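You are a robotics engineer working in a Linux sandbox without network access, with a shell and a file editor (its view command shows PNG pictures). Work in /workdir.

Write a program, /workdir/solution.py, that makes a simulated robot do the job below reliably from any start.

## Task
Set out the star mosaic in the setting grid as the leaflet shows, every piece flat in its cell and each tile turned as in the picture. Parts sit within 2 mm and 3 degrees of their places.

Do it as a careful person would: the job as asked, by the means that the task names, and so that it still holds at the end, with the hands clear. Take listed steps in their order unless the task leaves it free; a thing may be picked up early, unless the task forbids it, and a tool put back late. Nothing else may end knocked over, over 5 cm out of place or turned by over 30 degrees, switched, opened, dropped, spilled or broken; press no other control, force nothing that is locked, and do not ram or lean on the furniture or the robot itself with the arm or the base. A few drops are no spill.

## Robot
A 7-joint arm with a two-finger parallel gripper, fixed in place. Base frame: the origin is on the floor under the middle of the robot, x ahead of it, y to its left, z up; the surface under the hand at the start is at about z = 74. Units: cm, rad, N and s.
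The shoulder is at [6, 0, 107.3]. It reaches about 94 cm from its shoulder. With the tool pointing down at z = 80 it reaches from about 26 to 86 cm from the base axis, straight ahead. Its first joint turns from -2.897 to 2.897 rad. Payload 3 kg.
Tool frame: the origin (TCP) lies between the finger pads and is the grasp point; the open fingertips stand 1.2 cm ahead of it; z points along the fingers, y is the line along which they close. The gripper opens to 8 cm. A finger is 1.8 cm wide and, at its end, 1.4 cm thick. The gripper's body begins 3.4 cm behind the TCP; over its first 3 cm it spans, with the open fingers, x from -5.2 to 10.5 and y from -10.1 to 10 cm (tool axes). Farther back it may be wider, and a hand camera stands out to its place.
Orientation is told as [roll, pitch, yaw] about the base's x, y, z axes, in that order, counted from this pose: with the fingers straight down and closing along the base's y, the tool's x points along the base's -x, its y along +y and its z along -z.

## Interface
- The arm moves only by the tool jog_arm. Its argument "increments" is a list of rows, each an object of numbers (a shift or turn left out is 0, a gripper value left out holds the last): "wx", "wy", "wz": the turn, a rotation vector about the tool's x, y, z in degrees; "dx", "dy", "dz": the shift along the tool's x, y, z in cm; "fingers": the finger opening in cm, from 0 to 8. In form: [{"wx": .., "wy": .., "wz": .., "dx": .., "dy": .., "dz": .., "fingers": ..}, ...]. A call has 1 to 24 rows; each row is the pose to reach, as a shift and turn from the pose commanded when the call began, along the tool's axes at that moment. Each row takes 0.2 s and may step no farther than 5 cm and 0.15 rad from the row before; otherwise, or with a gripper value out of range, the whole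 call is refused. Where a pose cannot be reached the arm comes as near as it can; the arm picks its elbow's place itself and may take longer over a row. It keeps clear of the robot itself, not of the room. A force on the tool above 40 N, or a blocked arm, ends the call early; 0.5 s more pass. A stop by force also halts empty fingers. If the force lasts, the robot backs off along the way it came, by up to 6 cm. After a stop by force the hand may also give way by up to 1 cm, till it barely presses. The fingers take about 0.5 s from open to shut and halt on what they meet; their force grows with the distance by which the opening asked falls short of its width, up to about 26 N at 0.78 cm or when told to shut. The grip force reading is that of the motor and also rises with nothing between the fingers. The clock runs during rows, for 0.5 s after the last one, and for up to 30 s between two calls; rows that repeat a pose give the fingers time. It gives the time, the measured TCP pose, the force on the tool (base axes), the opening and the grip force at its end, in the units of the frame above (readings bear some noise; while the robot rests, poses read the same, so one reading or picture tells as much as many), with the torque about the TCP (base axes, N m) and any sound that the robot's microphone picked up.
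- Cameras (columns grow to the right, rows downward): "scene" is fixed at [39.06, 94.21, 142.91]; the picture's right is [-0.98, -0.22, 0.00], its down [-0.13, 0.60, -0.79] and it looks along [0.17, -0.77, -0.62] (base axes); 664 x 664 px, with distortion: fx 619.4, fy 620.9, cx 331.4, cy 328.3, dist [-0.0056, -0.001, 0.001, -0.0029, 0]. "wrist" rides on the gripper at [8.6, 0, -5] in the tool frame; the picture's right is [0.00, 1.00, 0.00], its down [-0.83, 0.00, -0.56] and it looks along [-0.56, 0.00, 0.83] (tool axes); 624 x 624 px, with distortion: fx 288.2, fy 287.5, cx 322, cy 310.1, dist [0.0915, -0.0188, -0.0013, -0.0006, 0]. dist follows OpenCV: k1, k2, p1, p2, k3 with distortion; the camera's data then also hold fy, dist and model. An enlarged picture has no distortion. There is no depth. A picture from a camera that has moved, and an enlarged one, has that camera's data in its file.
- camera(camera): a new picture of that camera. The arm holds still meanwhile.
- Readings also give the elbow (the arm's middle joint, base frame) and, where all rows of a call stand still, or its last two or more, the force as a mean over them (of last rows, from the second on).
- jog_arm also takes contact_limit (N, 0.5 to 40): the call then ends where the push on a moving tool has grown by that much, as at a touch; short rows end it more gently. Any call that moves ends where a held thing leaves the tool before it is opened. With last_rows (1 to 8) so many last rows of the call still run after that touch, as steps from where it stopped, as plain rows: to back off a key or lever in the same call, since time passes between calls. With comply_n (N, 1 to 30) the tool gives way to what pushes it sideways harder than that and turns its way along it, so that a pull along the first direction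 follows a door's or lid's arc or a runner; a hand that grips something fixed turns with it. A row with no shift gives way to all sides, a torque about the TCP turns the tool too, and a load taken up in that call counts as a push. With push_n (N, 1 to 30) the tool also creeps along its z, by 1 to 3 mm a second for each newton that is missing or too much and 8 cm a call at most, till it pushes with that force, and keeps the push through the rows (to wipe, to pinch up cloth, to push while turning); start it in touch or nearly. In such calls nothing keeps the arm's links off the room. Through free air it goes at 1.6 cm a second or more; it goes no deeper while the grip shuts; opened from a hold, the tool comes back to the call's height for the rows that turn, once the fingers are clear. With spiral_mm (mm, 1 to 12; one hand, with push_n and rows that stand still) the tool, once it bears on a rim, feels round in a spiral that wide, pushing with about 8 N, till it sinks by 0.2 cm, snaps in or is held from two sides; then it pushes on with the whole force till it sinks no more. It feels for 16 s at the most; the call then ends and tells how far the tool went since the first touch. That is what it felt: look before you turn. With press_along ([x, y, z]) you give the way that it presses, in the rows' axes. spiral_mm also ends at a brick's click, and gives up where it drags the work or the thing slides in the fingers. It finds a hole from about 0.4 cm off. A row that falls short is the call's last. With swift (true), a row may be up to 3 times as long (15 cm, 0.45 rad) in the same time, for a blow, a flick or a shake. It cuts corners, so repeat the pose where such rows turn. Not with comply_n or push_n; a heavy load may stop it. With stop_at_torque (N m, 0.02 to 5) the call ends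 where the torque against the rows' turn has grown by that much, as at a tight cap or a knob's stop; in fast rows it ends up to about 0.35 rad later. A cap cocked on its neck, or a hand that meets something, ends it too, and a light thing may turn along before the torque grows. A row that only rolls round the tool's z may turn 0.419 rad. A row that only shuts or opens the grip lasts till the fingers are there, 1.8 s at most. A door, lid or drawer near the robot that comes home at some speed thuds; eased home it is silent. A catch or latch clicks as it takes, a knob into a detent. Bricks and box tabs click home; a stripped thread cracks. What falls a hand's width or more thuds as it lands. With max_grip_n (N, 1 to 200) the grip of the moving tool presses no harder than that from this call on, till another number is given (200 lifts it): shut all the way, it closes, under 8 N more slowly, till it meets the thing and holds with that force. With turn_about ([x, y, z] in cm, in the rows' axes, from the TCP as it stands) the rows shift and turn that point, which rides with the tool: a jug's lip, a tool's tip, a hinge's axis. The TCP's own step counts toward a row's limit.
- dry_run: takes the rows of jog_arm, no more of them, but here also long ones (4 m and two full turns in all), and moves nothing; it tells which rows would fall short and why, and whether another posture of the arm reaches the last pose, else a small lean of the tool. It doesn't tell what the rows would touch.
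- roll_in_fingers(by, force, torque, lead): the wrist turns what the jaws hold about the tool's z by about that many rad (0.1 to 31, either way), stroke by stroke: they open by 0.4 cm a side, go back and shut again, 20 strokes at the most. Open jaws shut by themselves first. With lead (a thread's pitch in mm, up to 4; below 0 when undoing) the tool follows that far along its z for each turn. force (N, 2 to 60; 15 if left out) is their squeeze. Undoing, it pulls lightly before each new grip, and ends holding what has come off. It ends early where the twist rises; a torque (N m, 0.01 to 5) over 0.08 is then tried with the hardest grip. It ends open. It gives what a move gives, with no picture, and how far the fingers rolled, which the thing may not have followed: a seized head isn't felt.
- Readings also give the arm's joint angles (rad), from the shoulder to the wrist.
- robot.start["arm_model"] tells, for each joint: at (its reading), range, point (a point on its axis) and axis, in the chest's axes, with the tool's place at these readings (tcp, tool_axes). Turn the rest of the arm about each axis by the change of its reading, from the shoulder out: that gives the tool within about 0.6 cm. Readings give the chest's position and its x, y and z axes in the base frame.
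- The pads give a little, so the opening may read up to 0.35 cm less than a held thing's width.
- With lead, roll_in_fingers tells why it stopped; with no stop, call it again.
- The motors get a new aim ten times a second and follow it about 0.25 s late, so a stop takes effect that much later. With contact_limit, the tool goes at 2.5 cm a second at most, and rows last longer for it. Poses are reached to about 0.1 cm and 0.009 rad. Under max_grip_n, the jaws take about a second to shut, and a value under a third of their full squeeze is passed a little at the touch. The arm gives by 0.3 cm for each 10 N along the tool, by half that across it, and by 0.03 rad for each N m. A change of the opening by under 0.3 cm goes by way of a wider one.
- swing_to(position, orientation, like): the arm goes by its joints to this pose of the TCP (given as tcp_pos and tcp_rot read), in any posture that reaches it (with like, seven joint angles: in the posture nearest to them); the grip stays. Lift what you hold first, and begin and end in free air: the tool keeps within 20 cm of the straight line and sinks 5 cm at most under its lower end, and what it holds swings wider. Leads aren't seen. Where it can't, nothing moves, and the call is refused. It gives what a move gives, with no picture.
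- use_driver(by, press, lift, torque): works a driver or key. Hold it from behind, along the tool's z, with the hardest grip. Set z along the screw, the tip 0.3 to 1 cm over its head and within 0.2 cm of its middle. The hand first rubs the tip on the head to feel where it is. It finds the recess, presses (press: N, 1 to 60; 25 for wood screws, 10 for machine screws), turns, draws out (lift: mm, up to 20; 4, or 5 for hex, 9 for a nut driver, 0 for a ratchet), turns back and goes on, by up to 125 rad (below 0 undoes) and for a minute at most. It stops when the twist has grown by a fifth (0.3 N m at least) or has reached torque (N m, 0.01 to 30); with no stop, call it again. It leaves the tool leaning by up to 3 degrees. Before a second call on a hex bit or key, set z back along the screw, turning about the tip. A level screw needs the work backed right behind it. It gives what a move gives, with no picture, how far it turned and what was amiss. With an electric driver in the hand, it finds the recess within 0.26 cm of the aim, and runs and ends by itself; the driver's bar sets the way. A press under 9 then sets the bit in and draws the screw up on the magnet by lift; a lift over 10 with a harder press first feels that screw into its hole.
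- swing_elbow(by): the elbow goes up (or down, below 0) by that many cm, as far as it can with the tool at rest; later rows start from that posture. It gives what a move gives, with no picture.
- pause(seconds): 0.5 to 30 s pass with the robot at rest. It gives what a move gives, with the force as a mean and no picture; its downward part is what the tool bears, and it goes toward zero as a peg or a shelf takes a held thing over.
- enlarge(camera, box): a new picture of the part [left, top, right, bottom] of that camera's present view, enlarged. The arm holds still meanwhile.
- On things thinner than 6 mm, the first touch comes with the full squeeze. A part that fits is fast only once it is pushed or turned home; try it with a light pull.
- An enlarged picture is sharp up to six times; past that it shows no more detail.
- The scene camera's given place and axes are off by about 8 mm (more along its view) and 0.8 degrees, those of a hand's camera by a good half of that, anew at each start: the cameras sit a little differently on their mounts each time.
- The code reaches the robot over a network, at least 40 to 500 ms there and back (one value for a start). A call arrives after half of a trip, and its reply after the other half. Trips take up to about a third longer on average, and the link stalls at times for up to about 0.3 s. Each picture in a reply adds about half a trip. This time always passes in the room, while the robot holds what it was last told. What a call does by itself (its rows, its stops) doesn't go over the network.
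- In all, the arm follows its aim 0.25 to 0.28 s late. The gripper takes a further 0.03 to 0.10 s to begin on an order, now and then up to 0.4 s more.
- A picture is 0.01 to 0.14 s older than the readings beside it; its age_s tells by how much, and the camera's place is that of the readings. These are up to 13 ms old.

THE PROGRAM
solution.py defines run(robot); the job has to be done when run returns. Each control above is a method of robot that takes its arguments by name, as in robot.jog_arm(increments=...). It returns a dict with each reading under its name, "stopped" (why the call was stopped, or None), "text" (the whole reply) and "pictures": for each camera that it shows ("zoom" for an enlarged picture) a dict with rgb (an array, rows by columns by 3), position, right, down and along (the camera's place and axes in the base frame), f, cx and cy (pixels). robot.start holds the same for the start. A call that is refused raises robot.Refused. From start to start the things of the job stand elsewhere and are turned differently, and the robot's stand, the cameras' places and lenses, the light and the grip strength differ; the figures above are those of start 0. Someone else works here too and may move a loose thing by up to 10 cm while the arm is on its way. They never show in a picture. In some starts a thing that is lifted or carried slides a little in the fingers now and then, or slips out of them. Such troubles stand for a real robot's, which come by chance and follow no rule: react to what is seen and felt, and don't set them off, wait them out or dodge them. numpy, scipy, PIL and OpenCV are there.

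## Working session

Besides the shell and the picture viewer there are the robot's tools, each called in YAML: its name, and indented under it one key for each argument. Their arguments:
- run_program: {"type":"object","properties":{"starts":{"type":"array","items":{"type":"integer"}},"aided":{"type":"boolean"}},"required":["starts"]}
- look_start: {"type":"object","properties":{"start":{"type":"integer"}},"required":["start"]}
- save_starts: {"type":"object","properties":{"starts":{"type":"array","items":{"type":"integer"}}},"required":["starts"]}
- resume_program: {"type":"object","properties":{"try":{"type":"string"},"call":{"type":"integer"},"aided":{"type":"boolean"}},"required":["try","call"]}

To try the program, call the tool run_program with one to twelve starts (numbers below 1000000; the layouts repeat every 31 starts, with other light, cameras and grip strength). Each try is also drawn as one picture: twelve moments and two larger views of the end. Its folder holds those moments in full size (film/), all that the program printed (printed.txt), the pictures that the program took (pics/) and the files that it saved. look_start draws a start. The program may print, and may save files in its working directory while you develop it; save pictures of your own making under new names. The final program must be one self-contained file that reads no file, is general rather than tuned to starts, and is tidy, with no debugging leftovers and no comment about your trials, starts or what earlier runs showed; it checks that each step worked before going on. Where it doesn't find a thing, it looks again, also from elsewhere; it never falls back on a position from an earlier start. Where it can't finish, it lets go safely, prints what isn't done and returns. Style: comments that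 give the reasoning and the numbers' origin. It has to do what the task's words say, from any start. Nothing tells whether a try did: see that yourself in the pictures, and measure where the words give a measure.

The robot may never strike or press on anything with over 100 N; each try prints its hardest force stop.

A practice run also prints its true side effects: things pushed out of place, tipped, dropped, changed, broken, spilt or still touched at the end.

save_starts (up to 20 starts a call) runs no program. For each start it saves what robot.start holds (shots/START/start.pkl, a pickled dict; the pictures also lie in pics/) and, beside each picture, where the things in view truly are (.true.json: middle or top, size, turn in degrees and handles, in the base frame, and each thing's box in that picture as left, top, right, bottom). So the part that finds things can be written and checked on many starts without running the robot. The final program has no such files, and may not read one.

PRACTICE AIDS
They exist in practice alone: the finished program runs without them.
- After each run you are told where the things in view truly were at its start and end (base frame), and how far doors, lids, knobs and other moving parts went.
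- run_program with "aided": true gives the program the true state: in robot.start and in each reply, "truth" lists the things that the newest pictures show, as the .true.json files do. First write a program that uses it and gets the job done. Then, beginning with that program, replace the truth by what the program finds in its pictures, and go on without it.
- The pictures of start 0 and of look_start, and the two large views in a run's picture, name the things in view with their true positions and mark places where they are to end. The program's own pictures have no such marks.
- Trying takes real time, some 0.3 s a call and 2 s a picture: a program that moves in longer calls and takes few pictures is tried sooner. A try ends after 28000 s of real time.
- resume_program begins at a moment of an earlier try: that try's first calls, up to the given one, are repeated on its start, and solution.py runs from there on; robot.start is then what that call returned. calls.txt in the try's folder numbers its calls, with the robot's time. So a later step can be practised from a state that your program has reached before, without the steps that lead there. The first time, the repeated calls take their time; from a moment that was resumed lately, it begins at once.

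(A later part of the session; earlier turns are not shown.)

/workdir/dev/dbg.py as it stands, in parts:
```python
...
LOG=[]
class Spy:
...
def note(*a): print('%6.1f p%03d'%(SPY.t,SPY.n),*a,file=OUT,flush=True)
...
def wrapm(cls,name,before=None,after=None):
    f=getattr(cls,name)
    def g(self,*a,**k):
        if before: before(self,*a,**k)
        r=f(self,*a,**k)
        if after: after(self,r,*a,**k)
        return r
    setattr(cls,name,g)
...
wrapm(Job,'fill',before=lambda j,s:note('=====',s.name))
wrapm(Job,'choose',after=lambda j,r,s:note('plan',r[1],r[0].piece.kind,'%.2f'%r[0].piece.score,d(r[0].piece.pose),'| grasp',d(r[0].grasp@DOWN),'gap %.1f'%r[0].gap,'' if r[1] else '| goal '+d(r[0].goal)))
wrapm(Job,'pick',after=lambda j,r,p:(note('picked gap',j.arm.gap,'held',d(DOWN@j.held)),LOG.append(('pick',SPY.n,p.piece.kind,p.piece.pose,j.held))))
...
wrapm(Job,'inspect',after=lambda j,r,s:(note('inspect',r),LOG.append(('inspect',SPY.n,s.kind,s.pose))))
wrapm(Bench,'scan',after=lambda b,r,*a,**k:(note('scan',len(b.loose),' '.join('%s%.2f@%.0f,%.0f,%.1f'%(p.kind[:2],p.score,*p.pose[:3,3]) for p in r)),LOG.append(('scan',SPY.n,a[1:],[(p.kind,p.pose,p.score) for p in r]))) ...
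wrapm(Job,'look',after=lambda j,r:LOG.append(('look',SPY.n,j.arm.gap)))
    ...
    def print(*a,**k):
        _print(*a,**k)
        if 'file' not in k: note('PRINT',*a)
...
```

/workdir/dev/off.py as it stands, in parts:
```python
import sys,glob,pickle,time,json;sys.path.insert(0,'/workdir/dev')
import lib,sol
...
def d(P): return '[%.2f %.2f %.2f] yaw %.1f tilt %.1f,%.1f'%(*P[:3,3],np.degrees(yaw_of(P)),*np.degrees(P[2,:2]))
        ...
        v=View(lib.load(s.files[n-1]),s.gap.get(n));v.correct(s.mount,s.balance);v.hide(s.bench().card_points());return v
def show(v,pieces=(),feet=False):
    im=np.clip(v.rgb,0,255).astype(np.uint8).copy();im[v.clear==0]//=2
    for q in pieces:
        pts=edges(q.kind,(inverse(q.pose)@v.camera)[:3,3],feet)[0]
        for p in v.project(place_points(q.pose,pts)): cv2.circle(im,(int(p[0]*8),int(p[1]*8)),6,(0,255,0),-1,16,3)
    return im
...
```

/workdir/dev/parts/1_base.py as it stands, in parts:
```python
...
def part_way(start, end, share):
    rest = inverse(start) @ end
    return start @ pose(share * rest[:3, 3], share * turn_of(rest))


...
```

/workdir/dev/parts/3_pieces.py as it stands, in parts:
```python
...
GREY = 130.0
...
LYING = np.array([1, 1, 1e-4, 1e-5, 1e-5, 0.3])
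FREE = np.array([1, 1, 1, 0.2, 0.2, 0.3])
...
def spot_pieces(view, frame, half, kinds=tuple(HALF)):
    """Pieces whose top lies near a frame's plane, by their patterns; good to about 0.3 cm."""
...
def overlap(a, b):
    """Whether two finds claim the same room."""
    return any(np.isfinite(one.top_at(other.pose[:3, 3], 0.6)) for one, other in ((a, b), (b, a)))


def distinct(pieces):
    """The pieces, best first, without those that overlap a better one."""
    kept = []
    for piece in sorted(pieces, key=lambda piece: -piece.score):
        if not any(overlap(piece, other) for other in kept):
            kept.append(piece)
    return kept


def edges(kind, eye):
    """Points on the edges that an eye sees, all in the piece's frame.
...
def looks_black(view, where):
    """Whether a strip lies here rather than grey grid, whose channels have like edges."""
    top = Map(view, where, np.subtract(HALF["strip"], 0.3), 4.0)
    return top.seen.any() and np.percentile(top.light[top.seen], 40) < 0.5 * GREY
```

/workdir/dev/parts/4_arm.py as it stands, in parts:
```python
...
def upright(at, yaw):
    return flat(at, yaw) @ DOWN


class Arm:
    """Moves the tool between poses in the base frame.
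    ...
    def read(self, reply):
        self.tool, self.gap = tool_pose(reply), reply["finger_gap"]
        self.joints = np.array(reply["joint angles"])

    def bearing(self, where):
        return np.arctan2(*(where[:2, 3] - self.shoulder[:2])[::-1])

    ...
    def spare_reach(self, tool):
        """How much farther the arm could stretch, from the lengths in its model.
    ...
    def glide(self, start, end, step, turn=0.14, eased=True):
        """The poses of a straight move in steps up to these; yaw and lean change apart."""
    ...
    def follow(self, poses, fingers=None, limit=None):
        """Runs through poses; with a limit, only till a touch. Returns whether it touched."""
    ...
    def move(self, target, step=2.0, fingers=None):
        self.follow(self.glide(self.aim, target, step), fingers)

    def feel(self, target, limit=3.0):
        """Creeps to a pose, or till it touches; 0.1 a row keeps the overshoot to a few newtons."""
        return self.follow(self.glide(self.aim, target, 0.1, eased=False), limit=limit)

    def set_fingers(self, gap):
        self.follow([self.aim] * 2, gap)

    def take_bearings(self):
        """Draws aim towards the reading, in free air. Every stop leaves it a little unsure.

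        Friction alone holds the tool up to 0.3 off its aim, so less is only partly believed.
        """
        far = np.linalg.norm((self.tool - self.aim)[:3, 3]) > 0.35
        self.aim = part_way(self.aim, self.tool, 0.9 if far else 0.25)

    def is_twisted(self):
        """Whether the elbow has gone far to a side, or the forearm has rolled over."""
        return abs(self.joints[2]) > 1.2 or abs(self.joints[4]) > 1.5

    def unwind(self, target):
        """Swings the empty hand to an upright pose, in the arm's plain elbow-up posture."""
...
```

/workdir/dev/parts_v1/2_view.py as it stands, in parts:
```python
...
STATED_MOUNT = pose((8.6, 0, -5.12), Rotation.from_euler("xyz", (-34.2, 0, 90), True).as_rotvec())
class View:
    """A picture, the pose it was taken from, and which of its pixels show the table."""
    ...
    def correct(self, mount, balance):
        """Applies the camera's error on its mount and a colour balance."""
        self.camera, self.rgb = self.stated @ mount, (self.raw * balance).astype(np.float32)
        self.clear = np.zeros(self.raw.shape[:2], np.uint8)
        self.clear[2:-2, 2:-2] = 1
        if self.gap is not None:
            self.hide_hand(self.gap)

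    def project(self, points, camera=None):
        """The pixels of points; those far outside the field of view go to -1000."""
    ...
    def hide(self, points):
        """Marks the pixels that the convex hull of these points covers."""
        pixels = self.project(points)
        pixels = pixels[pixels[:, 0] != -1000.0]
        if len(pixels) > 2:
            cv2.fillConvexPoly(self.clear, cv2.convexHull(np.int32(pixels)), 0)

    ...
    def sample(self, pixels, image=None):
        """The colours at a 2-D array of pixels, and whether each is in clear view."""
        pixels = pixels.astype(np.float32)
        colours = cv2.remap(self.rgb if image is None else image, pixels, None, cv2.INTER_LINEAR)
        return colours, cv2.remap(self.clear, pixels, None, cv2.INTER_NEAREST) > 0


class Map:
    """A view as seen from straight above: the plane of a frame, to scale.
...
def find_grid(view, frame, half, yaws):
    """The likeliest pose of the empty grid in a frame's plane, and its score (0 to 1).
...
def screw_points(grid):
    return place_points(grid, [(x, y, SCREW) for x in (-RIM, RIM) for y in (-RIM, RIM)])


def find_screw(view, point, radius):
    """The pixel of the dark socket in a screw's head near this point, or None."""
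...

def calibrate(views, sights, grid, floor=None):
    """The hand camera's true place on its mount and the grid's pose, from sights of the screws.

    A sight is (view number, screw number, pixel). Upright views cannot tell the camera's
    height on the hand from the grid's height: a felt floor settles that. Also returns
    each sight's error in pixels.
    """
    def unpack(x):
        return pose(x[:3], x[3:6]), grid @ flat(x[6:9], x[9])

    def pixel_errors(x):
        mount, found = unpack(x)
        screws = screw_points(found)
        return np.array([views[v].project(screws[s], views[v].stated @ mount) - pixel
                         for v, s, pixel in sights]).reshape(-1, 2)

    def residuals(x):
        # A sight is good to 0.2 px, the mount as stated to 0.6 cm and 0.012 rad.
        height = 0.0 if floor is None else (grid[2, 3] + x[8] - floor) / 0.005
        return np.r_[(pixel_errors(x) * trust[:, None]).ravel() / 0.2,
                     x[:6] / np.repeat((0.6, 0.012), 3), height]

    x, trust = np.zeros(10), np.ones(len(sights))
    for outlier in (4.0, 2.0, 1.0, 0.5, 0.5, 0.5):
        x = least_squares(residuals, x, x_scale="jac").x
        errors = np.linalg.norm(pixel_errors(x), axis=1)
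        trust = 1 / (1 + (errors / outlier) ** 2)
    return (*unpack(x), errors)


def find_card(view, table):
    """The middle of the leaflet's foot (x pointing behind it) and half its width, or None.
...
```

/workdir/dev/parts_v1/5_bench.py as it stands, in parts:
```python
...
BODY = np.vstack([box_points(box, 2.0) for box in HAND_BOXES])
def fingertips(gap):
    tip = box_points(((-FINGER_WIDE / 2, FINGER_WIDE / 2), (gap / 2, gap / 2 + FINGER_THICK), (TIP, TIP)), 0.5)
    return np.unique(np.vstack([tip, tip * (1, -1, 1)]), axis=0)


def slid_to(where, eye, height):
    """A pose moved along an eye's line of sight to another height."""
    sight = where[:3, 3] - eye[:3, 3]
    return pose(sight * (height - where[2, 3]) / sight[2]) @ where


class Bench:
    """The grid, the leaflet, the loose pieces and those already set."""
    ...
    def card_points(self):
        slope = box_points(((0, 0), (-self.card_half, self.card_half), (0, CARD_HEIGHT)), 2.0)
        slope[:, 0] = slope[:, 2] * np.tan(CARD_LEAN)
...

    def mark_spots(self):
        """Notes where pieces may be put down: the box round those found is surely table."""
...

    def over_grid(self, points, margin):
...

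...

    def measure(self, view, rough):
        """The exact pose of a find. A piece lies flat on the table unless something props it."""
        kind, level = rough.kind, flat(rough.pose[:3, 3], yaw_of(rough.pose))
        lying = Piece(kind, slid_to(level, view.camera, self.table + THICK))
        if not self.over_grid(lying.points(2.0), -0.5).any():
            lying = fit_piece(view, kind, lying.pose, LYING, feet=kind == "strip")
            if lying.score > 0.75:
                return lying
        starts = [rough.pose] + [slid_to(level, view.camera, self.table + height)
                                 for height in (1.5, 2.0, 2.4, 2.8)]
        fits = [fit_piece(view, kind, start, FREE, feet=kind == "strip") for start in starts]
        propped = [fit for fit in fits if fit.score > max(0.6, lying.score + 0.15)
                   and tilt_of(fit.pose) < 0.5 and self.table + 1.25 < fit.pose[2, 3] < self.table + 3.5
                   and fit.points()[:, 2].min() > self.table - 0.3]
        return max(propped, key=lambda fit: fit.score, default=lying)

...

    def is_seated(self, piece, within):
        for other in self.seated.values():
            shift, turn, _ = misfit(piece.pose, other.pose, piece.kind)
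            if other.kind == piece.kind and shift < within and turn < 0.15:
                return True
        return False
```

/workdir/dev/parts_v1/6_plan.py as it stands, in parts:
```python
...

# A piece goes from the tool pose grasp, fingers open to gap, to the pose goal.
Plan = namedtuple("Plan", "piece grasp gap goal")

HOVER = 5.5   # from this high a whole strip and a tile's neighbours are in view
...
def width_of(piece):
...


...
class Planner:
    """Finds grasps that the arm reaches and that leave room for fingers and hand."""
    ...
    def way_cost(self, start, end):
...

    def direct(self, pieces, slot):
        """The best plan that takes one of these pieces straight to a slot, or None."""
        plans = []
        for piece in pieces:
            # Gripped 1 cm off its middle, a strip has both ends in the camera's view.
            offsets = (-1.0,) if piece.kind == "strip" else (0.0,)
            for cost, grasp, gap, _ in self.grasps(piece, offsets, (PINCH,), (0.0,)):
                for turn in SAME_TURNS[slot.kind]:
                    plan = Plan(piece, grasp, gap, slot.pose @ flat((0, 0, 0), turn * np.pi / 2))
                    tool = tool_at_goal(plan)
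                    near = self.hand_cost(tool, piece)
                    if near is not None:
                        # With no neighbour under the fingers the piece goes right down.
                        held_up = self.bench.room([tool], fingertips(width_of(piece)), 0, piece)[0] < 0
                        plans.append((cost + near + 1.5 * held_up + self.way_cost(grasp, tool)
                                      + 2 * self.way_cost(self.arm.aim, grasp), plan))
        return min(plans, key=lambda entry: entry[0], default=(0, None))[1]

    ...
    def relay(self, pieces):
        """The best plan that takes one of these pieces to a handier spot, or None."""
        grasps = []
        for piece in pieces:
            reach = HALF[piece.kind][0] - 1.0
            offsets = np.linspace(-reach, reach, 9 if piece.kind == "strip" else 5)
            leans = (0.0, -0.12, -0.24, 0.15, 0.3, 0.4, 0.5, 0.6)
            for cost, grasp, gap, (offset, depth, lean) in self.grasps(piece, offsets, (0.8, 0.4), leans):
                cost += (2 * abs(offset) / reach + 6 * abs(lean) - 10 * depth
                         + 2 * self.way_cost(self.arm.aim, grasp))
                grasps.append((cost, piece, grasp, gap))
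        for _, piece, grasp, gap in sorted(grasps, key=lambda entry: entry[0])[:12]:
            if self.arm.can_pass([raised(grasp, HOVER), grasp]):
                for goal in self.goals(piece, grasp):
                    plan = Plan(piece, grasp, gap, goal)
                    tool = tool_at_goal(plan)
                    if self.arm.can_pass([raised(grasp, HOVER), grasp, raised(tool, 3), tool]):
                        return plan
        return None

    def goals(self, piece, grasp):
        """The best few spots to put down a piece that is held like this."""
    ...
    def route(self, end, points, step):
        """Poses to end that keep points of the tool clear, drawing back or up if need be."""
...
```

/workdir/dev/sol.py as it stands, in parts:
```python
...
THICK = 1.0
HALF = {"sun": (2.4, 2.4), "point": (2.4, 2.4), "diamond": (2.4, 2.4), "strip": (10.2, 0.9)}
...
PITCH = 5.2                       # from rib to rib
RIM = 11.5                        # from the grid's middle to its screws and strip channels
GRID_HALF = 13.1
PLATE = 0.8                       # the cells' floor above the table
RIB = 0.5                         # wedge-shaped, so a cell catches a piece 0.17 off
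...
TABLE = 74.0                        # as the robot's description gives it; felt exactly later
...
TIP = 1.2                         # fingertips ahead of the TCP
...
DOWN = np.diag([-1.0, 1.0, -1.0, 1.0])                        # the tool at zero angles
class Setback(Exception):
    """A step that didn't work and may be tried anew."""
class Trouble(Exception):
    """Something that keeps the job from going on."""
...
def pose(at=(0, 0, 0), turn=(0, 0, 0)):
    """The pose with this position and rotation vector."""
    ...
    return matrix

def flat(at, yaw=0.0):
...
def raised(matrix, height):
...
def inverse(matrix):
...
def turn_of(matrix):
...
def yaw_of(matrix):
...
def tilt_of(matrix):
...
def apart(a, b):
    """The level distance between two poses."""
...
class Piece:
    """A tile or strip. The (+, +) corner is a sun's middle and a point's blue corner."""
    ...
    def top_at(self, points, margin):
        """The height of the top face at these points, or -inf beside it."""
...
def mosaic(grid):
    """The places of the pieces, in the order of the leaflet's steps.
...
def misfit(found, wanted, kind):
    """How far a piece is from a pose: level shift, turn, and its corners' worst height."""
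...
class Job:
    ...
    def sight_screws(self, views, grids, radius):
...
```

```bash
cd /workdir && cat > dev/ed.py <<'EOF'
def edit(path, pairs):
    path='/workdir/dev/parts/'+path if '/' not in path else path
    s=open(path).read()
    for a,b in pairs:
        if isinstance(a,tuple):
            i=s.index(a[0]);j=s.index(a[1],i) if a[1] else len(s)
            s=s[:i]+b+s[j:]
        else:
            assert s.count(a)==1,(path,a,s.count(a))
            s=s.replace(a,b)
    open(path,'w').write(s)
EOF
python3 - <<'EOF'
import sys;sys.path.insert(0,'/workdir/dev')
from ed import edit
edit('5_bench.py',[
(('    def measure(self','    def is_seated'),'''    def is_propped(self, piece):
        """Whether a piece could rest like this, on the grid or on another piece."""
        points = piece.points(1.0)
        others = [other.top_at(points, 0.3) for other in self.loose if apart(other.pose, piece.pose) > 1]
        return (tilt_of(piece.pose) < 0.5 and 1.25 < piece.pose[2, 3] - self.table < 3.5
                and points[:, 2].min() > self.table - 0.3
                and (self.over_grid(points, 0.2).any() or np.isfinite(others).any()))

    def measure(self, view, rough):
        """The exact pose of a find. A piece lies flat on the table unless something props it."""
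        kind, level = rough.kind, flat(rough.pose[:3, 3], yaw_of(rough.pose))
        lying = Piece(kind, slid_to(level, view.camera, self.table + THICK))
        if not self.over_grid(lying.points(2.0), -0.5).any():
            lying = fit_piece(view, kind, lying.pose, LYING)
            if lying.score > 0.75:
                return lying
        starts = [rough.pose] + [slid_to(level, view.camera, self.table + height)
                                 for height in (1.5, 2.0, 2.4, 2.8)]
        fits = [fit_piece(view, kind, start, FREE) for start in starts]
        propped = [fit for fit in fits if fit.score > max(0.6, lying.score + 0.15) and self.is_propped(fit)
                   and (kind != "strip" or looks_black(view, fit.pose))]
        return max(propped, key=lambda fit: fit.score, default=lying)

    def scan(self, view, centre, half, on_grid=False):
        """Brings the loose pieces round a point up to date with a view. Returns those seen."""
        frame = flat((*centre[:2], self.table + THICK), yaw_of(self.grid))

        def in_view(piece, steepness):
            top = piece.points(1.2)
            top = top[top[:, 2] >= np.median(top[:, 2])]
            sight = view.camera[:3, 3] - piece.pose[:3, 3]
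            return (np.all(np.abs((inverse(frame) @ piece.pose)[:2, 3]) < np.subtract(half, 2))
                    and sight[2] > steepness * np.linalg.norm(sight)
                    and view.sample(view.project(top)[None])[1].mean() > 0.85)

        finds = [piece for piece in spot_pieces(view, frame, half) if not self.over_grid(piece.pose[:3, 3], 0)]
        if on_grid:
            finds += spot_pieces(view, raised(self.grid, RIB + THICK), GRID_HALF + 6)
        # Glare may hide a known piece's colours, but hardly its edges.
        known = [piece for piece in self.loose if in_view(piece, 0.55)]
        finds = [find for find in finds if in_view(find, 0.4) and not self.is_seated(find, 0.6)
                 and not any(same_piece(find, piece, 0.4) for piece in known)]
        fits = [self.measure(view, piece) for piece in known + finds]
        fits = distinct([fit for fit in fits if fit.score > 0.5 and not self.is_seated(fit, 0.4)])
        for fit in fits:
            fit.failures = max([old.failures for old in self.loose
                                if old.kind == fit.kind and overlap(old, fit)], default=0)
        # A piece that two views in a row fail to show is gone.
        others = [old for old in self.loose if not (old in known and old.missed)
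                  and not any(overlap(old, fit) for fit in fits)]
        for piece in set(others) & set(known):
            piece.missed = True
        self.loose = fits + others
        return fits

'''),
(('    def is_seated',None),'''    def is_seated(self, piece, within):
        return any(same_piece(piece, other, within) for other in self.seated.values())


'''),
])
edit('3_pieces.py',[
('def distinct(pieces):','''def same_piece(a, b, within):
    shift, turn, _ = misfit(a.pose, b.pose, a.kind)
    return a.kind == b.kind and shift < within and turn < 0.15


def distinct(pieces):'''),
])
edit('4_arm.py',[('abs(self.joints[2]) > 1.2 or abs(self.joints[4]) > 1.5','abs(self.joints[2]) > 1.0 or abs(self.joints[4]) > 1.5')])
EOF
cat > dev/parts/7_job.py <<'EOF'
# ---------------------------------------------------------------- the job

# Viewpoints in the grid's frame: x, y, height and yaw of the upright tool.
OVERVIEWS = ((-1, 0, 29, 0), (-13, 30, 29, 0), (-13, -30, 29, 0))
SCREW_VIEWS = ((-3, 5, 18, -1.4), (3, -4, 19, 1.57), (2, -3, 18, 2.9))
CLOSE_VIEWS = tuple((-RIM, RIM, 4, yaw) for yaw in (3.0, 1.5, 0.0, -1.2))
GRID_VIEWS = ((-5, 0, 14, 0), (0, -5, 14, 1.57), (0, 5, 14, -1.3), (3, 0, 16, 3.0))
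SEARCH_VIEWS = ((-4, 36, 22, 1.2), (-22, 22, 22, 0.5), (-24, 0, 22, 0), (-22, -22, 22, -0.5),
                (-4, -36, 22, -1.2), (0, -20, 24, 2.4), (0, 22, 24, 3.0))
REST = (-16, 0, 28, 0)

PRESS_GAP = 0.5   # nearly shut: the fingertips press as one without squeezing each other
ATTEMPTS = 14     # for one slot, fetching from afar included


class Job:
    def __init__(self, robot):
        self.robot, self.arm = robot, Arm(robot)
        self.mount, self.balance = np.eye(4), np.ones(3)
        self.bench = self.planner = None
        self.slots = []
        self.carried, self.held = None, None   # the piece in the fingers and its pose in the tool

    # ---- looking

    def look(self):
        picture = self.robot.camera(camera="wrist")["pictures"]["wrist"]
        return self.prepare(View(picture, self.arm.gap))

    def prepare(self, view):
        """Applies what is known of the camera, and masks the hand and the leaflet."""
        view.correct(self.mount, self.balance)
        if self.bench:
            view.hide(self.bench.card_points())
        return view

    def look_from(self, frame, viewpoint):
        self.travel(frame @ upright(viewpoint[:3], viewpoint[3]), fingers=8)
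        return self.look()

    # ---- getting ready

    def locate_grid(self):
        """The grid's rough pose, its x pointing away from the robot."""
        floor = TABLE + PLATE
        pictures = self.robot.start["pictures"]
        views = [View(pictures["scene"]), self.prepare(View(pictures["wrist"], self.arm.gap))]
        bearings = [0.0, 0.8, -0.8, 1.6, -1.6]
        while True:
            score, grid = max((find_grid(view, flat((35, 0, floor)), (65, 95), np.radians(np.arange(-44, 46, 2)))
                               for view in views), key=lambda entry: entry[0])
            if score > 0.35:
                off = yaw_of(grid) - self.arm.bearing(grid)
                return grid @ flat((0, 0, 0), -np.pi / 2 * np.round(off / (np.pi / 2)))
            if not bearings:
                raise Trouble("the setting grid was not found")
            views = [self.look_from(flat((0, 0, floor), bearings.pop(0)), (55, 0, 32, 0)),
                     View(self.robot.camera(camera="scene")["pictures"]["scene"])]

    def feel_floor(self, grid):
        """The grid's pose at the height felt in two of its cells."""
        heights = []
        for cell, above in (((-PITCH / 2, PITCH / 2), 2.2), ((PITCH / 2, -PITCH / 2), 0.9)):
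            tool = grid @ upright((*cell, TIP), 0)
            self.travel(raised(tool, 4), PRESS_GAP)
            heights.append(self.touch(tool, above, 2.5))
            self.arm.move(raised(self.arm.aim, 4))
            if heights[-1] is None:
                raise Setback("the grid was not felt where it was seen")
            grid = raised(grid, heights[-1] - tool[2, 3])
        if np.ptp(heights) > 0.12:
            raise Setback("two cells were felt at different heights")
        return raised(grid, np.mean(heights) - heights[-1])

    def set_up(self):
        """Calibrates the hand camera, feels the grid's height and finds the leaflet."""
        def refind(view, heights, span):
            return max((find_grid(view, raised(grid, height), 20, np.radians(np.arange(-span, span + 0.1)))
                        for height in heights), key=lambda entry: entry[0])[1]

        grid = self.locate_grid()
        grid = refind(self.look_from(grid, (-6, 0, 26, 0)), np.arange(-3.6, 4, 0.6), 4)
        views = [self.look_from(grid, viewpoint) for viewpoint in (*OVERVIEWS, *SCREW_VIEWS)]
        # Till the mount is known, each view shows the grid a little elsewhere.
        grids = [raised(refind(view, np.arange(-1.2, 1.3, 0.6), 2), -0.3) for view in views]
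        mount, grid, _ = calibrate(views, sight_screws(views, grids, 0.7), grid)
        self.balance = GREY / np.median(Map(views[0], grid, 2 * PITCH, 2).raw, (0, 1))

        # Raising the grid by some height and the camera on its mount alike changes no view.
        felt = self.feel_floor(grid)
        self.mount = inverse(STATED_MOUNT) @ pose((0, 0, grid[2, 3] - felt[2, 3])) @ STATED_MOUNT @ mount
        # A screw seen from all sides, right under the fingers, fixes where it matters most.
        views += [self.look_from(felt, viewpoint) for viewpoint in CLOSE_VIEWS]
        sights = sight_screws([self.prepare(view) for view in views], [felt] * len(views), 0.4)
        self.mount, grid, errors = calibrate(views, sights, felt, felt[2, 3])
        if np.sum(errors < 0.8) < max(10, 0.6 * len(errors)):
            raise Setback("the hand camera could not be calibrated on the grid's screws")

        views = [self.prepare(view) for view in views]
        self.bench = Bench(grid, *self.locate_card(grid, views[0]))
        self.planner, self.slots = Planner(self.arm, self.bench), mosaic(grid)
        for view in views[:len(OVERVIEWS)]:
            self.bench.scan(self.prepare(view), view.tool[:3, 3] + 7 * grid[:3, 0], (30, 32))
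        self.bench.mark_spots()

    def locate_card(self, grid, first_view):
        table = raised(grid, 0.2 - PLATE)
        more = (self.look_from(grid, viewpoint) for viewpoint in ((3, 2, 32, 0), (0, 0, 27, 3.0), (-6, -2, 22, 0)))
        for view in itertools.chain([first_view], more):
            card = find_card(view, table)
            if card:
                return raised(card[0], -0.2), card[1]
        raise Setback("the leaflet was not found")

    def survey(self, kind):
        """Looks over the table, and the grid too, till a piece of this kind turns up."""
        for viewpoint in (*OVERVIEWS[1:], GRID_VIEWS[0], *SEARCH_VIEWS, *GRID_VIEWS[1:]):
            view = self.look_from(self.bench.grid, viewpoint)
            seen = self.bench.scan(view, view.tool[:3, 3], 32, on_grid=viewpoint in GRID_VIEWS)
            if any(piece.kind == kind for piece in seen):
                return
        raise Trouble(f"no loose {kind} was found")

    # ---- moving

    def travel(self, target, fingers=None):
        """Goes through free air to a pose and comes to rest there."""
        points, step = np.vstack([BODY, fingertips(self.arm.gap), fingertips(fingers or 0)]), 4.5
        if self.carried:
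            points, step = np.vstack([points, Piece(self.carried.kind, self.held).points(2.0)]), 2.5
        poses = self.planner.route(target, points, step) if self.planner else self.arm.glide(self.arm.aim, target, step)
        self.arm.follow(poses + [target] * 2, fingers)
        self.arm.take_bearings()

    def rise_to(self, height, fingers=None):
        self.arm.move(raised(self.arm.aim, max(0.0, height - self.arm.aim[2, 3])), 1.5, fingers)

    def touch(self, tool, above, below):
        """The TCP's height where the fingertips meet something near a pose, or None."""
        self.arm.move(raised(tool, above), fingers=PRESS_GAP)
        return self.arm.tool[2, 3] if self.arm.feel(raised(tool, -below)) else None

    # ---- handling a piece

    def pick(self, plan):
        arm, piece = self.arm, plan.piece
        arm.move(raised(plan.grasp, 1.3), fingers=plan.gap)
        target = plan.grasp
        for _ in range(3):
            if arm.feel(target, 4.0) and arm.tool[2, 3] > plan.grasp[2, 3] + 0.15:
                raise Setback("a finger met something beside the piece")
            error = arm.tool[:3, 3] - plan.grasp[:3, 3]
            if abs(error[2]) < 0.09 and np.hypot(*error[:2]) < 0.25:
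                break
            target = pose(-error) @ arm.aim
        arm.set_fingers(0)
        if abs(arm.gap - width_of(piece)) > 0.35:
            raise Setback("the fingers did not close on the piece")
        # The fingers centre the piece between them; along them it stays where it lay.
        error = (inverse(plan.grasp) @ arm.tool)[:3, 3] * (1, 0, 1)
        self.carried, self.held = piece, pose(-error) @ inverse(plan.grasp) @ piece.pose
        self.bench.loose.remove(piece)
        # The piece is carried just clear of all others: what slips has not far to fall.
        lowest = Piece(piece.kind, arm.aim @ self.held).points()[:, 2].min()
        arm.move(raised(arm.aim, max(self.bench.grid[2, 3] + THICK + 1.3 - lowest, 1.5)), 1.0)

    def let_go(self, play):
        piece, self.carried = self.carried, None
        piece.pose = self.arm.tool @ self.held
        self.arm.set_fingers(width_of(piece) + play)
        return piece

    def check_grip(self):
        """Measures how the piece sits in the fingers, for it may have slid."""
        view, kind = self.look(), self.carried.kind
        expected = view.tool @ self.held
        level = fit_piece(view, kind, expected, LYING, (0.3, 0.15, 0.1))
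        shift, turn, _ = misfit(level.pose, expected, kind)
        if level.score > 0.6 and shift < 0.18 and turn < 0.04:
            # Both the look before the grasp and this one are good to about 0.06.
            self.held = inverse(view.tool) @ part_way(expected, level.pose, 0.5)
            return
        slides = (pose((shift, 0, drop), (0, turn, 0)) for shift in (0, -0.7, 0.7)
                  for drop in (0, 0.25) for turn in (0, -0.15, 0.15))
        fit = max((fit_piece(view, kind, view.tool @ slide @ self.held, FREE) for slide in slides),
                  key=lambda fit: fit.score)
        # One picture tells depth poorly, so the free fit has to be clearly the better.
        fit = fit if fit.score > level.score + 0.12 else level
        if fit.score < 0.45:
            raise Setback("the piece is not in the fingers as expected")
        self.held = inverse(view.tool) @ fit.pose

    def lower_into(self, goal):
        """Lowers the carried piece till it stands between the ribs of its cell."""
        arm, kind = self.arm, self.carried.kind
        self.travel(raised(goal, THICK + 1.3) @ inverse(self.held))
        lag = np.zeros(3)
        for _ in range(4):
            self.check_grip()
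            target = goal @ inverse(self.held)
            if tilt_of(target) > 0.2:
                raise Setback("the piece has turned in the fingers")
            arm.move(pose(-lag) @ raised(target, THICK + 0.4), 1.0)
            arm.feel(pose(-lag) @ raised(target, -0.15))
            offset = inverse(goal) @ arm.tool @ self.held
            worst = np.abs(offset[:2, 3]) + abs(yaw_of(offset)) * np.array(HALF[kind][::-1])
            if offset[2, 3] < RIB + 0.15 and worst.max() < 0.15:
                return
            lag = (arm.tool - arm.aim)[:3, 3] * (0.7, 0.7, 0)
            arm.move(raised(arm.aim, THICK + 0.4 - offset[2, 3]), 1.0)
        if offset[2, 3] > RIB + 0.3:
            raise Setback("the piece does not go down into its cell")
        arm.feel(raised(arm.aim, -THICK - 0.5))

    def put_down(self, goal):
        tool = goal @ inverse(self.held)
        self.travel(raised(tool, PLATE + THICK + 1.3))
        self.arm.move(raised(tool, 1.4), 1.0)
        self.arm.feel(raised(tool, -0.4))
        self.bench.loose.append(self.let_go(1.2))
        self.arm.move(raised(self.arm.aim, HOVER))

    def press_on(self, where):
        """Presses on the middle of a piece; returns the height of its top there, or None."""
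        tool = upright(raised(where, TIP)[:3, 3], yaw_of(self.arm.aim @ DOWN))
        self.arm.move(raised(tool, 2.0), fingers=PRESS_GAP)
        height = self.touch(tool, 0.9, 0.5)
        return None if height is None else height - TIP

    def inspect(self, slot):
        """The piece in or on a slot, as a picture from close by shows it."""
        self.rise_to(slot.pose[2, 3] + 2.5)
        self.travel(upright(raised(slot.pose, HOVER)[:3, 3], yaw_of(self.arm.aim @ DOWN)), 8)
        view = self.look()
        fit = fit_piece(view, slot.kind, slot.pose, LYING, (0.3, 0.15, 0.1))
        if fit.score < 0.75 or apart(fit.pose, slot.pose) > 0.12:
            tilted = fit_piece(view, slot.kind, raised(slot.pose, RIB / 2), FREE)
            fit = tilted if tilted.score > fit.score + 0.1 else fit
        if fit.score < 0.45 or not same_piece(fit, Piece(slot.kind, slot.pose), 0.9):
            raise Setback("the piece is not seen at its cell")
        return fit

    def seat(self, slot):
        """Checks a piece by sight and by touch, and slides it home if it rides on a rib."""
        arm = self.arm
        for _ in range(4):
            fit = self.inspect(slot)
            height = self.press_on(slot.pose)
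            if height is None:
                raise Setback("the piece is not felt in its cell")
            way = (slot.pose - fit.pose)[:3, 3] * (1, 1, 0)
            seated = abs(height - slot.pose[2, 3]) < 0.12 and np.linalg.norm(way) < 0.3
            if not seated:
                # Sunk by 0.15 the arm presses with 5 N more, and no longer once the piece drops.
                pressing = raised(arm.aim, -0.15)
                slid = pose(way * (1 + 0.3 / (np.linalg.norm(way) + 1e-3))) @ pressing
                arm.follow([pressing] * 2 + arm.glide(pressing, slid, 0.1, eased=False))
            self.rise_to(slot.pose[2, 3] + HOVER)
            if seated:
                return
        raise Setback("the piece does not settle into its cell")

    # ---- the steps

    def choose(self, slot):
        """The next plan towards filling a slot."""
        bench = self.bench
        room = Piece(slot.kind, slot.pose)
        in_way = [piece for piece in bench.loose if np.isfinite(room.top_at(piece.points(1.0), 2.0)).any()
                  and bench.over_grid(piece.points(1.0), 0).any()]
        pieces = in_way or [piece for piece in bench.loose if piece.kind == slot.kind]
        if not pieces:
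            self.survey(slot.kind)
            return self.choose(slot)
        fitting = [piece for piece in pieces if piece.kind == slot.kind and len(in_way) < 2]
        neighbours = [other for other in bench.loose if other not in pieces and any(
            np.isfinite(piece.top_at(other.points(1.0), 2.5)).any() for piece in pieces)]
        plan = self.planner.direct(fitting, slot) or self.planner.relay(pieces) or self.planner.relay(neighbours)
        if not plan:
            raise Trouble(f"no {slot.kind} can be gripped")
        return plan

    def approach(self, slot):
        """Brings the hand over a piece for this slot. The plan rests on a look from there."""
        seen = []
        for _ in range(10):
            plan = self.choose(slot)
            hover = raised(plan.grasp, HOVER)
            if plan.piece in seen and self.planner.way_cost(self.arm.aim, hover) < 0.15:
                return plan
            self.travel(hover, fingers=8)
            seen = self.bench.scan(self.look(), plan.piece.pose[:3, 3], 16,
                                   on_grid=self.bench.over_grid(plan.piece.points(), 0).any())
            plan.piece.failures += 1   # tells only where the look did not renew the piece
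        raise Setback("no piece stays where it was seen")

    def fill(self, slot):
        upset = False
        for _ in range(ATTEMPTS):
            try:
                if upset:
                    self.recover()
                    upset = False
                self.straighten_arm()
                plan = self.approach(slot)
                plan.piece.failures += 1
                self.pick(plan)
                if not plan.direct:
                    plan.piece.failures = 0
                    self.put_down(plan.goal)
                    continue
                self.lower_into(plan.goal)
                self.let_go(0.6)
                self.seat(slot)
                self.bench.seated[slot.name] = Piece(slot.kind, slot.pose)
                return
            except Setback as setback:
                print(f"{slot.name}: {setback}")
                upset = True
        raise Trouble(f"{slot.name} did not succeed")

    def straighten_arm(self):
        if self.arm.is_twisted():
            rest = self.bench.grid @ upright(REST[:3], REST[3])
            self.travel(rest)
            self.arm.unwind(rest)

    def recover(self):
        """Frees the hand after a setback and looks at what lies under it."""
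        arm, bench = self.arm, self.bench
        where = arm.aim[:3, 3]
        arm.follow([arm.aim])
        if self.carried and arm.gap > width_of(self.carried) - 0.5:
            self.set_aside()
        self.carried = None
        self.rise_to(bench.table + 9)
        spot = flat((*where[:2], bench.table + 10))
        # From the near side the camera looks ahead, past the fingers.
        view = self.look_from(flat(spot[:3, 3], arm.bearing(spot)), (-3 - max(0, 3 - arm.spare_reach(spot @ DOWN)), 0, 0, 0))
        bench.scan(view, where, 20, on_grid=bench.over_grid(where, 12))

    def set_aside(self):
        """Lays the carried piece on the table if there is a way, else on what is under it."""
        arm, piece = self.arm, self.carried
        self.rise_to(self.bench.grid[2, 3] + 2 * THICK + 2.5)
        piece.pose = arm.aim @ self.held
        goal = next(self.planner.goals(piece, arm.aim), None)
        if goal is None:
            arm.feel(raised(arm.aim, -6))
            self.bench.loose.append(self.let_go(0.8))
        else:
            self.put_down(goal)

    def doubtful_slots(self):
        """The slots in which no view of the whole grid shows the right piece."""
        def shows(view, slot):
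            if slot.kind == "strip":
                return looks_black(view, slot.pose)
            fit = fit_piece(view, slot.kind, slot.pose, LYING, (0.3, 0.15, 0.1))
            return fit.score > 0.5 and same_piece(fit, Piece(slot.kind, slot.pose), 0.2)

        slots = self.slots
        for viewpoint in GRID_VIEWS:
            if slots:
                view = self.look_from(self.bench.grid, viewpoint)
                slots = [slot for slot in slots if not shows(view, slot)]
        return slots

    def work(self):
        for attempts_left in (2, 1, 0):
            try:
                self.set_up()
                break
            except Setback as setback:
                if not attempts_left:
                    raise
                print(f"Setting up anew: {setback}")
                self.rise_to(TABLE + 15)
        for _ in range(3):
            for slot in self.slots:
                if slot.name not in self.bench.seated:
                    self.fill(slot)
            for slot in self.doubtful_slots():
                try:
                    self.seat(slot)
                except Setback as setback:
                    print(f"{slot.name}: {setback}")
                    del self.bench.seated[slot.name]
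                    self.recover()
            if len(self.bench.seated) == len(self.slots):
                return
        raise Trouble("not all pieces stay in their cells")

    def withdraw(self):
        """Lays down whatever is still held and takes the hand clear."""
        if self.carried:
            self.set_aside()
        self.rise_to(TABLE + 9, fingers=8)
        if self.bench:
            self.travel(self.bench.grid @ upright(REST[:3], REST[3]))


def run(robot):
    job = Job(robot)
    try:
        job.work()
        print("The mosaic is set out.")
    except (Setback, Trouble) as trouble:
        left = [slot.name for slot in job.slots if slot.name not in job.bench.seated]
        print(f"Not done ({trouble}):", "; ".join(left) or "the whole mosaic")
    try:
        job.withdraw()
    except Setback as setback:
        print(f"The hand did not withdraw: {setback}")
EOF
python3 - <<'EOF'
import sys;sys.path.insert(0,'/workdir/dev')
from ed import edit
edit('2_view.py',[
('def calibrate(views','''def sight_screws(views, grids, radius):
    """The screws that each view shows within radius of where its grid has them."""
    return [(v, s, pixel) for v, (view, grid) in enumerate(zip(views, grids))
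            for s, point in enumerate(screw_points(grid))
            if (pixel := find_screw(view, point, radius)) is not None]


def calibrate(views'''),
])
edit('7_job.py',[
('self.balance = GREY / np.median(Map(views[0], grid, 2 * PITCH, 2).raw, (0, 1))','self.balance = self.balance * GREY / np.median(Map(views[0], grid, 2 * PITCH, 2).rgb, (0, 1))'),
])
edit('6_plan.py',[
('''# A piece goes from the tool pose grasp, fingers open to gap, to the pose goal.
Plan = namedtuple("Plan", "piece grasp gap goal")''','''# A piece goes from the tool pose grasp, fingers open to gap, to the pose goal: its slot
# if the plan is direct, else a spot on the table.
Plan = namedtuple("Plan", "piece grasp gap goal direct")'''),
('turn * np.pi / 2))\n                    tool','turn * np.pi / 2), True)\n                    tool'),
('Plan(piece, grasp, gap, goal)','Plan(piece, grasp, gap, goal, False)'),
])
s=open('/workdir/dev/dbg.py').read()
a=s.index("wrapm(Job,'choose'");b=s.index("wrapm(Bench,'scan'")
s=s[:a]+'''wrapm(Job,'approach',after=lambda j,r,s:note('plan',r.direct,r.piece.kind,'%.2f'%r.piece.score,d(r.piece.pose),'| grasp',d(r.grasp@DOWN),'gap %.1f'%r.gap,'' if r.direct else '| goal '+d(r.goal)))
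wrapm(Job,'pick',after=lambda j,r,p:(note('picked gap',j.arm.gap,'held',d(DOWN@j.held)),LOG.append(('pick',SPY.n,p.piece.kind,p.piece.pose,j.held))))
wrapm(Job,'check_grip',before=lambda j:LOG.append(('grip',SPY.n+1,j.carried.kind,j.held)),after=lambda j,r:note('held',d(DOWN@j.held),'fits',*['%.2f'%f.score for f in FITS[-19:] if f.n==SPY.n][:1],'%.2f'%max(f.score for f in FITS[-19:] if f.n==SPY.n),len([f for f in FITS[-19:] if f.n==SPY.n])))
FITS=[]
_fit=fit_piece
def fit_piece(*a,**k):
    f=_fit(*a,**k);f.n=SPY.n;FITS.append(f);return f
_cal=calibrate
def calibrate(*a,**k):
    r=_cal(*a,**k);note('cal',r[0][:3,3].round(3),turn_of(r[0]).round(4),d(r[1]),np.sort(r[2])[::-1].round(1)[:8],len(r[2]));return r
GOAL=[None]
wrapm(Job,'lower_into',before=lambda j,g:GOAL.__setitem__(0,(j,g)))
wrapm(Job,'let_go',before=lambda j,g:GOAL.__setitem__(0,None))
def felt(a,r,*x,**k):
    if GOAL[0] and GOAL[0][0].carried:
        j,g=GOAL[0];o=inverse(g)@a.tool@j.held
        note('  down',r,d(o),'lag',(a.tool-a.aim)[:3,3].round(2));LOG.append(('down',r,j.carried.kind,o,(a.tool-a.aim)[:3,3]))
wrapm(Arm,'feel',after=felt)
wrapm(Arm,'unwind',before=lambda a,t:note('UNWIND',a.joints),after=lambda a,r,t:note('unwound',a.joints))
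wrapm(Job,'press_on',after=lambda j,r,w:(note('proud',None if r is None else '%.3f'%(r-w[2,3])),LOG.append(('proud',None if r is None else r-w[2,3]))))
wrapm(Job,'survey',before=lambda j,k:note('SURVEY',k))
wrapm(Job,'recover',before=lambda j:note('RECOVER'))
wrapm(Job,'doubtful_slots',after=lambda j,r:note('doubtful',[s.name for s in r]))
wrapm(Job,'inspect',before=lambda j,s:LOG.append(('inspect',SPY.n+1,s.kind,s.pose)),after=lambda j,r,s:(note('inspect %.2f'%r.score,d(inverse(s.pose)@r.pose)),LOG.append(('inspected',s.kind,r.score,inverse(s.pose)@r.pose))))
'''+s[b:]
open('/workdir/dev/dbg.py','w').write(s)
s=open('/workdir/dev/off.py').read()
s=s.replace('def show(v,pieces=(),feet=False)','def show(v,pieces=())').replace('[:3,3],feet)[0]','[:3,3])[0]')
open('/workdir/dev/off.py','w').write(s)
EOF
dev/build.sh dbg; python3 -c "
import sys;sys.path.insert(0,'dev');import sol"; python3 -m pyflakes dev/sol.py 2>&1 | head
```

```text
python3.13: No module named pyflakes
```

run_program:
  starts: [1,2,3]
  aided: true

```text
start 1: the program ran to its end; ended at 217 s after 105 calls; force stops 0; side effects: none; picture: runs/010_start1/film.png
truly, at the start (base frame, cm): sun mosaic tile middle [48.9, 39.6, 74.5], turned 16.0 degrees; point mosaic tile middle [50.5, -18.0, 74.5], turned 105.0 degrees; point mosaic tile middle [63.2, 31.4, 74.5], turned 99.0 degrees; diamond mosaic tile middle [84.7, 38.4, 74.5], turned -103.0 degrees; border strip middle [64.6, 52.1, 74.5], turned -11.0 degrees; sun mosaic tile middle [65.7, -8.6, 74.5], turned 14.0 degrees; point mosaic tile middle [62.2, 39.1, 74.5], turned 105.0 degrees; point mosaic tile middle [44.8, -0.2, 74.5], turned -179.0 degrees; diamond mosaic tile middle [55.7, 28.5, 74.5], turned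 5.0 degrees; border strip middle [75.4, 45.4, 74.5], turned 4.0 degrees; sun mosaic tile middle [79.9, 28.3, 74.5], turned 86.0 degrees; point mosaic tile middle [82.5, -10.7, 74.5], turned 177.0 degrees; point mosaic tile middle [66.3, -18.6, 74.5], turned 83.0 degrees; diamond mosaic tile middle [73.1, -7.6, 74.5], turned -94.0 degrees; border strip middle [71.7, -24.5, 74.5], turned 2.0 degrees; sun mosaic tile middle [90.4, -16.6, 74.5], turned 68.0 degrees
truly, at the end (base frame, cm): sun mosaic tile middle [65.6, 12.6, 75.3], turned 90.0 degrees; point mosaic tile middle [50.5, -18.0, 74.5], turned 105.0 degrees; point mosaic tile middle [63.2, 31.4, 74.5], turned 99.0 degrees; diamond mosaic tile middle [84.7, 38.4, 74.5], turned -103.0 degrees; border strip middle [64.6, 52.1, 74.5], turned -11.0 degrees; sun mosaic tile middle [70.8, 12.6, 75.3], turned 0.0 degrees; point mosaic tile middle [62.2, 39.1, 74.5], turned 105.0 degrees; point mosaic tile middle [44.8, -0.2, 74.5], turned -179.0 degrees; diamond mosaic tile middle [55.7, 28.5, 74.5], turned 5.0 degrees; border strip middle [75.4, 45.4, 74.5], turned 4.0 degrees; sun mosaic tile middle [65.6, 7.5, 75.3], turned 180.0 degrees; point mosaic tile middle [82.5, -10.7, 74.5], turned 177.0 degrees; point mosaic tile middle [66.3, -18.6, 74.5], turned 83.0 degrees; diamond mosaic tile middle [73.1, -7.6, 74.5], turned -94.0 degrees; border strip middle [71.7, -24.5, 74.5], turned 2.0 degrees; sun mosaic tile middle [90.4, -16.6, 74.5], turned 68.0 degrees
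Not done (no sun can be gripped): step 2, sun 4; step 3, point 1; step 3, point 2; step 3, point 3; step 3, point 4; step 4, point 1; step 4, point 2; step 4, point 3; step 4, point 4; step 5, diamond 1; step 5, diamond 2; step 5, diamond 3; step 5, diamond 4; step 6, strip 1; step 6, strip 2; step 6, strip 3; step 6, strip 4
robot time 217.0 cpu 20 pics 21

start 2: the program ran to its end; ended at 932 s after 481 calls; force stops 0; side effects: none; picture: runs/010_start2/film.png
truly, at the start (base frame, cm): sun mosaic tile middle [48.5, 30.5, 74.5], turned -6.0 degrees; point mosaic tile middle [46.9, -11.8, 74.5], turned 82.0 degrees; point mosaic tile middle [64.7, 30.2, 74.5], turned 94.0 degrees; diamond mosaic tile middle [81.9, 37.7, 74.5], turned -89.0 degrees; border strip middle [66.0, 51.8, 74.5], turned -3.0 degrees; sun mosaic tile middle [62.7, -8.2, 74.5], turned 1.0 degrees; point mosaic tile middle [57.0, 41.1, 74.5], turned 101.0 degrees; point mosaic tile middle [55.0, -8.6, 74.5], turned 171.0 degrees; diamond mosaic tile middle [46.3, 18.3, 74.5], turned 32.0 degrees; border strip middle [72.8, 45.6, 74.5], turned 6.0 degrees; sun mosaic tile middle [80.9, 28.9, 74.5], turned 90.0 degrees; point mosaic tile middle [85.2, -7.7, 74.5], turned -177.0 degrees; point mosaic tile middle [54.8, -20.1, 74.5], turned 88.0 degrees; diamond mosaic tile middle [74.8, -9.4, 74.5], turned -103.0 degrees; border strip middle [57.0, -26.4, 74.5], turned -7.0 degrees; sun mosaic tile middle [81.8, -18.7, 74.5], turned 122.0 degrees
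truly, at the end (base frame, cm): sun mosaic tile middle [70.8, 7.4, 75.3], turned -90.0 degrees; point mosaic tile middle [76.0, 7.4, 75.3], turned 0.0 degrees; point mosaic tile middle [60.4, 7.4, 75.3], turned 90.0 degrees; diamond mosaic tile middle [76.0, 2.2, 75.3], turned -90.0 degrees; border strip middle [56.7, 10.0, 75.3], turned -90.0 degrees; sun mosaic tile middle [70.8, 12.6, 75.3], turned 0.0 degrees; point mosaic tile middle [70.8, 17.8, 75.3], turned 90.0 degrees; point mosaic tile middle [76.0, 12.6, 75.3], turned -90.0 degrees; diamond mosaic tile middle [60.4, 2.2, 75.3], turned 0.0 degrees; border strip middle [68.2, -1.5, 75.3], turned 0.0 degrees; sun mosaic tile middle [65.6, 7.4, 75.3], turned -180.0 degrees; point mosaic tile middle [65.6, 2.2, 75.3], turned -90.0 degrees; point mosaic tile middle [60.4, 12.6, 75.3], turned -180.0 degrees; diamond mosaic tile middle [76.0, 17.8, 75.3], turned -90.0 degrees; border strip middle [79.7, 10.0, 75.3], turned 90.0 degrees; sun mosaic tile middle [65.6, 12.6, 75.3], turned 90.0 degrees
The mosaic is set out.
robot time 931.8 cpu 52 pics 83

start 3: the program ran to its end; ended at 642 s after 346 calls; force stops 0; side effects: none; picture: runs/010_start3/film.png
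truly, at the start (base frame, cm): sun mosaic tile middle [52.0, 39.6, 74.5], turned -12.0 degrees; point mosaic tile middle [49.0, -14.7, 74.5], turned 64.0 degrees; point mosaic tile middle [65.8, 28.5, 74.5], turned 88.0 degrees; diamond mosaic tile middle [85.3, 36.9, 74.5], turned -115.0 degrees; border strip middle [58.6, 52.6, 74.5], turned 6.0 degrees; sun mosaic tile middle [66.3, -11.6, 74.5], turned -6.0 degrees; point mosaic tile middle [62.9, 37.5, 74.5], turned 84.0 degrees; point mosaic tile middle [57.1, -13.4, 74.5], turned 178.0 degrees; diamond mosaic tile middle [47.3, 16.7, 74.5], turned -8.0 degrees; border strip middle [69.9, 44.2, 74.5], turned 2.0 degrees; sun mosaic tile middle [81.0, 28.5, 74.5], turned 86.0 degrees; point mosaic tile middle [80.4, -10.2, 74.5], turned -170.0 degrees; point mosaic tile middle [65.0, -18.6, 74.5], turned 89.0 degrees; diamond mosaic tile middle [73.2, -9.7, 74.5], turned -91.0 degrees; border strip middle [68.0, -24.5, 74.5], turned 0.0 degrees; sun mosaic tile middle [86.8, -19.7, 74.5], turned 108.0 degrees
truly, at the end (base frame, cm): sun mosaic tile middle [70.8, 12.6, 75.3], turned 0.0 degrees; point mosaic tile middle [70.8, 17.8, 75.3], turned 90.0 degrees; point mosaic tile middle [76.0, 12.6, 75.3], turned -90.0 degrees; diamond mosaic tile middle [85.3, 36.9, 74.5], turned -115.0 degrees; border strip middle [58.6, 52.6, 74.5], turned 6.0 degrees; sun mosaic tile middle [65.6, 12.6, 75.3], turned 90.0 degrees; point mosaic tile middle [60.4, 7.4, 75.3], turned 90.0 degrees; point mosaic tile middle [70.8, 2.2, 75.3], turned -180.0 degrees; diamond mosaic tile middle [60.4, 2.2, 75.3], turned 0.0 degrees; border strip middle [69.9, 44.2, 74.5], turned 2.0 degrees; sun mosaic tile middle [65.6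, 7.4, 75.3], turned 180.0 degrees; point mosaic tile middle [60.4, 12.6, 75.3], turned -180.0 degrees; point mosaic tile middle [76.0, 7.4, 75.3], turned 0.0 degrees; diamond mosaic tile middle [76.0, 17.8, 75.3], turned -90.0 degrees; border strip middle [68.0, -24.5, 74.5], turned 0.0 degrees; sun mosaic tile middle [70.8, 7.4, 75.3], turned -90.0 degrees
Not done (no diamond can be gripped): step 5, diamond 4; step 6, strip 1; step 6, strip 2; step 6, strip 3; step 6, strip 4
robot time 642.4 cpu 35 pics 59
```

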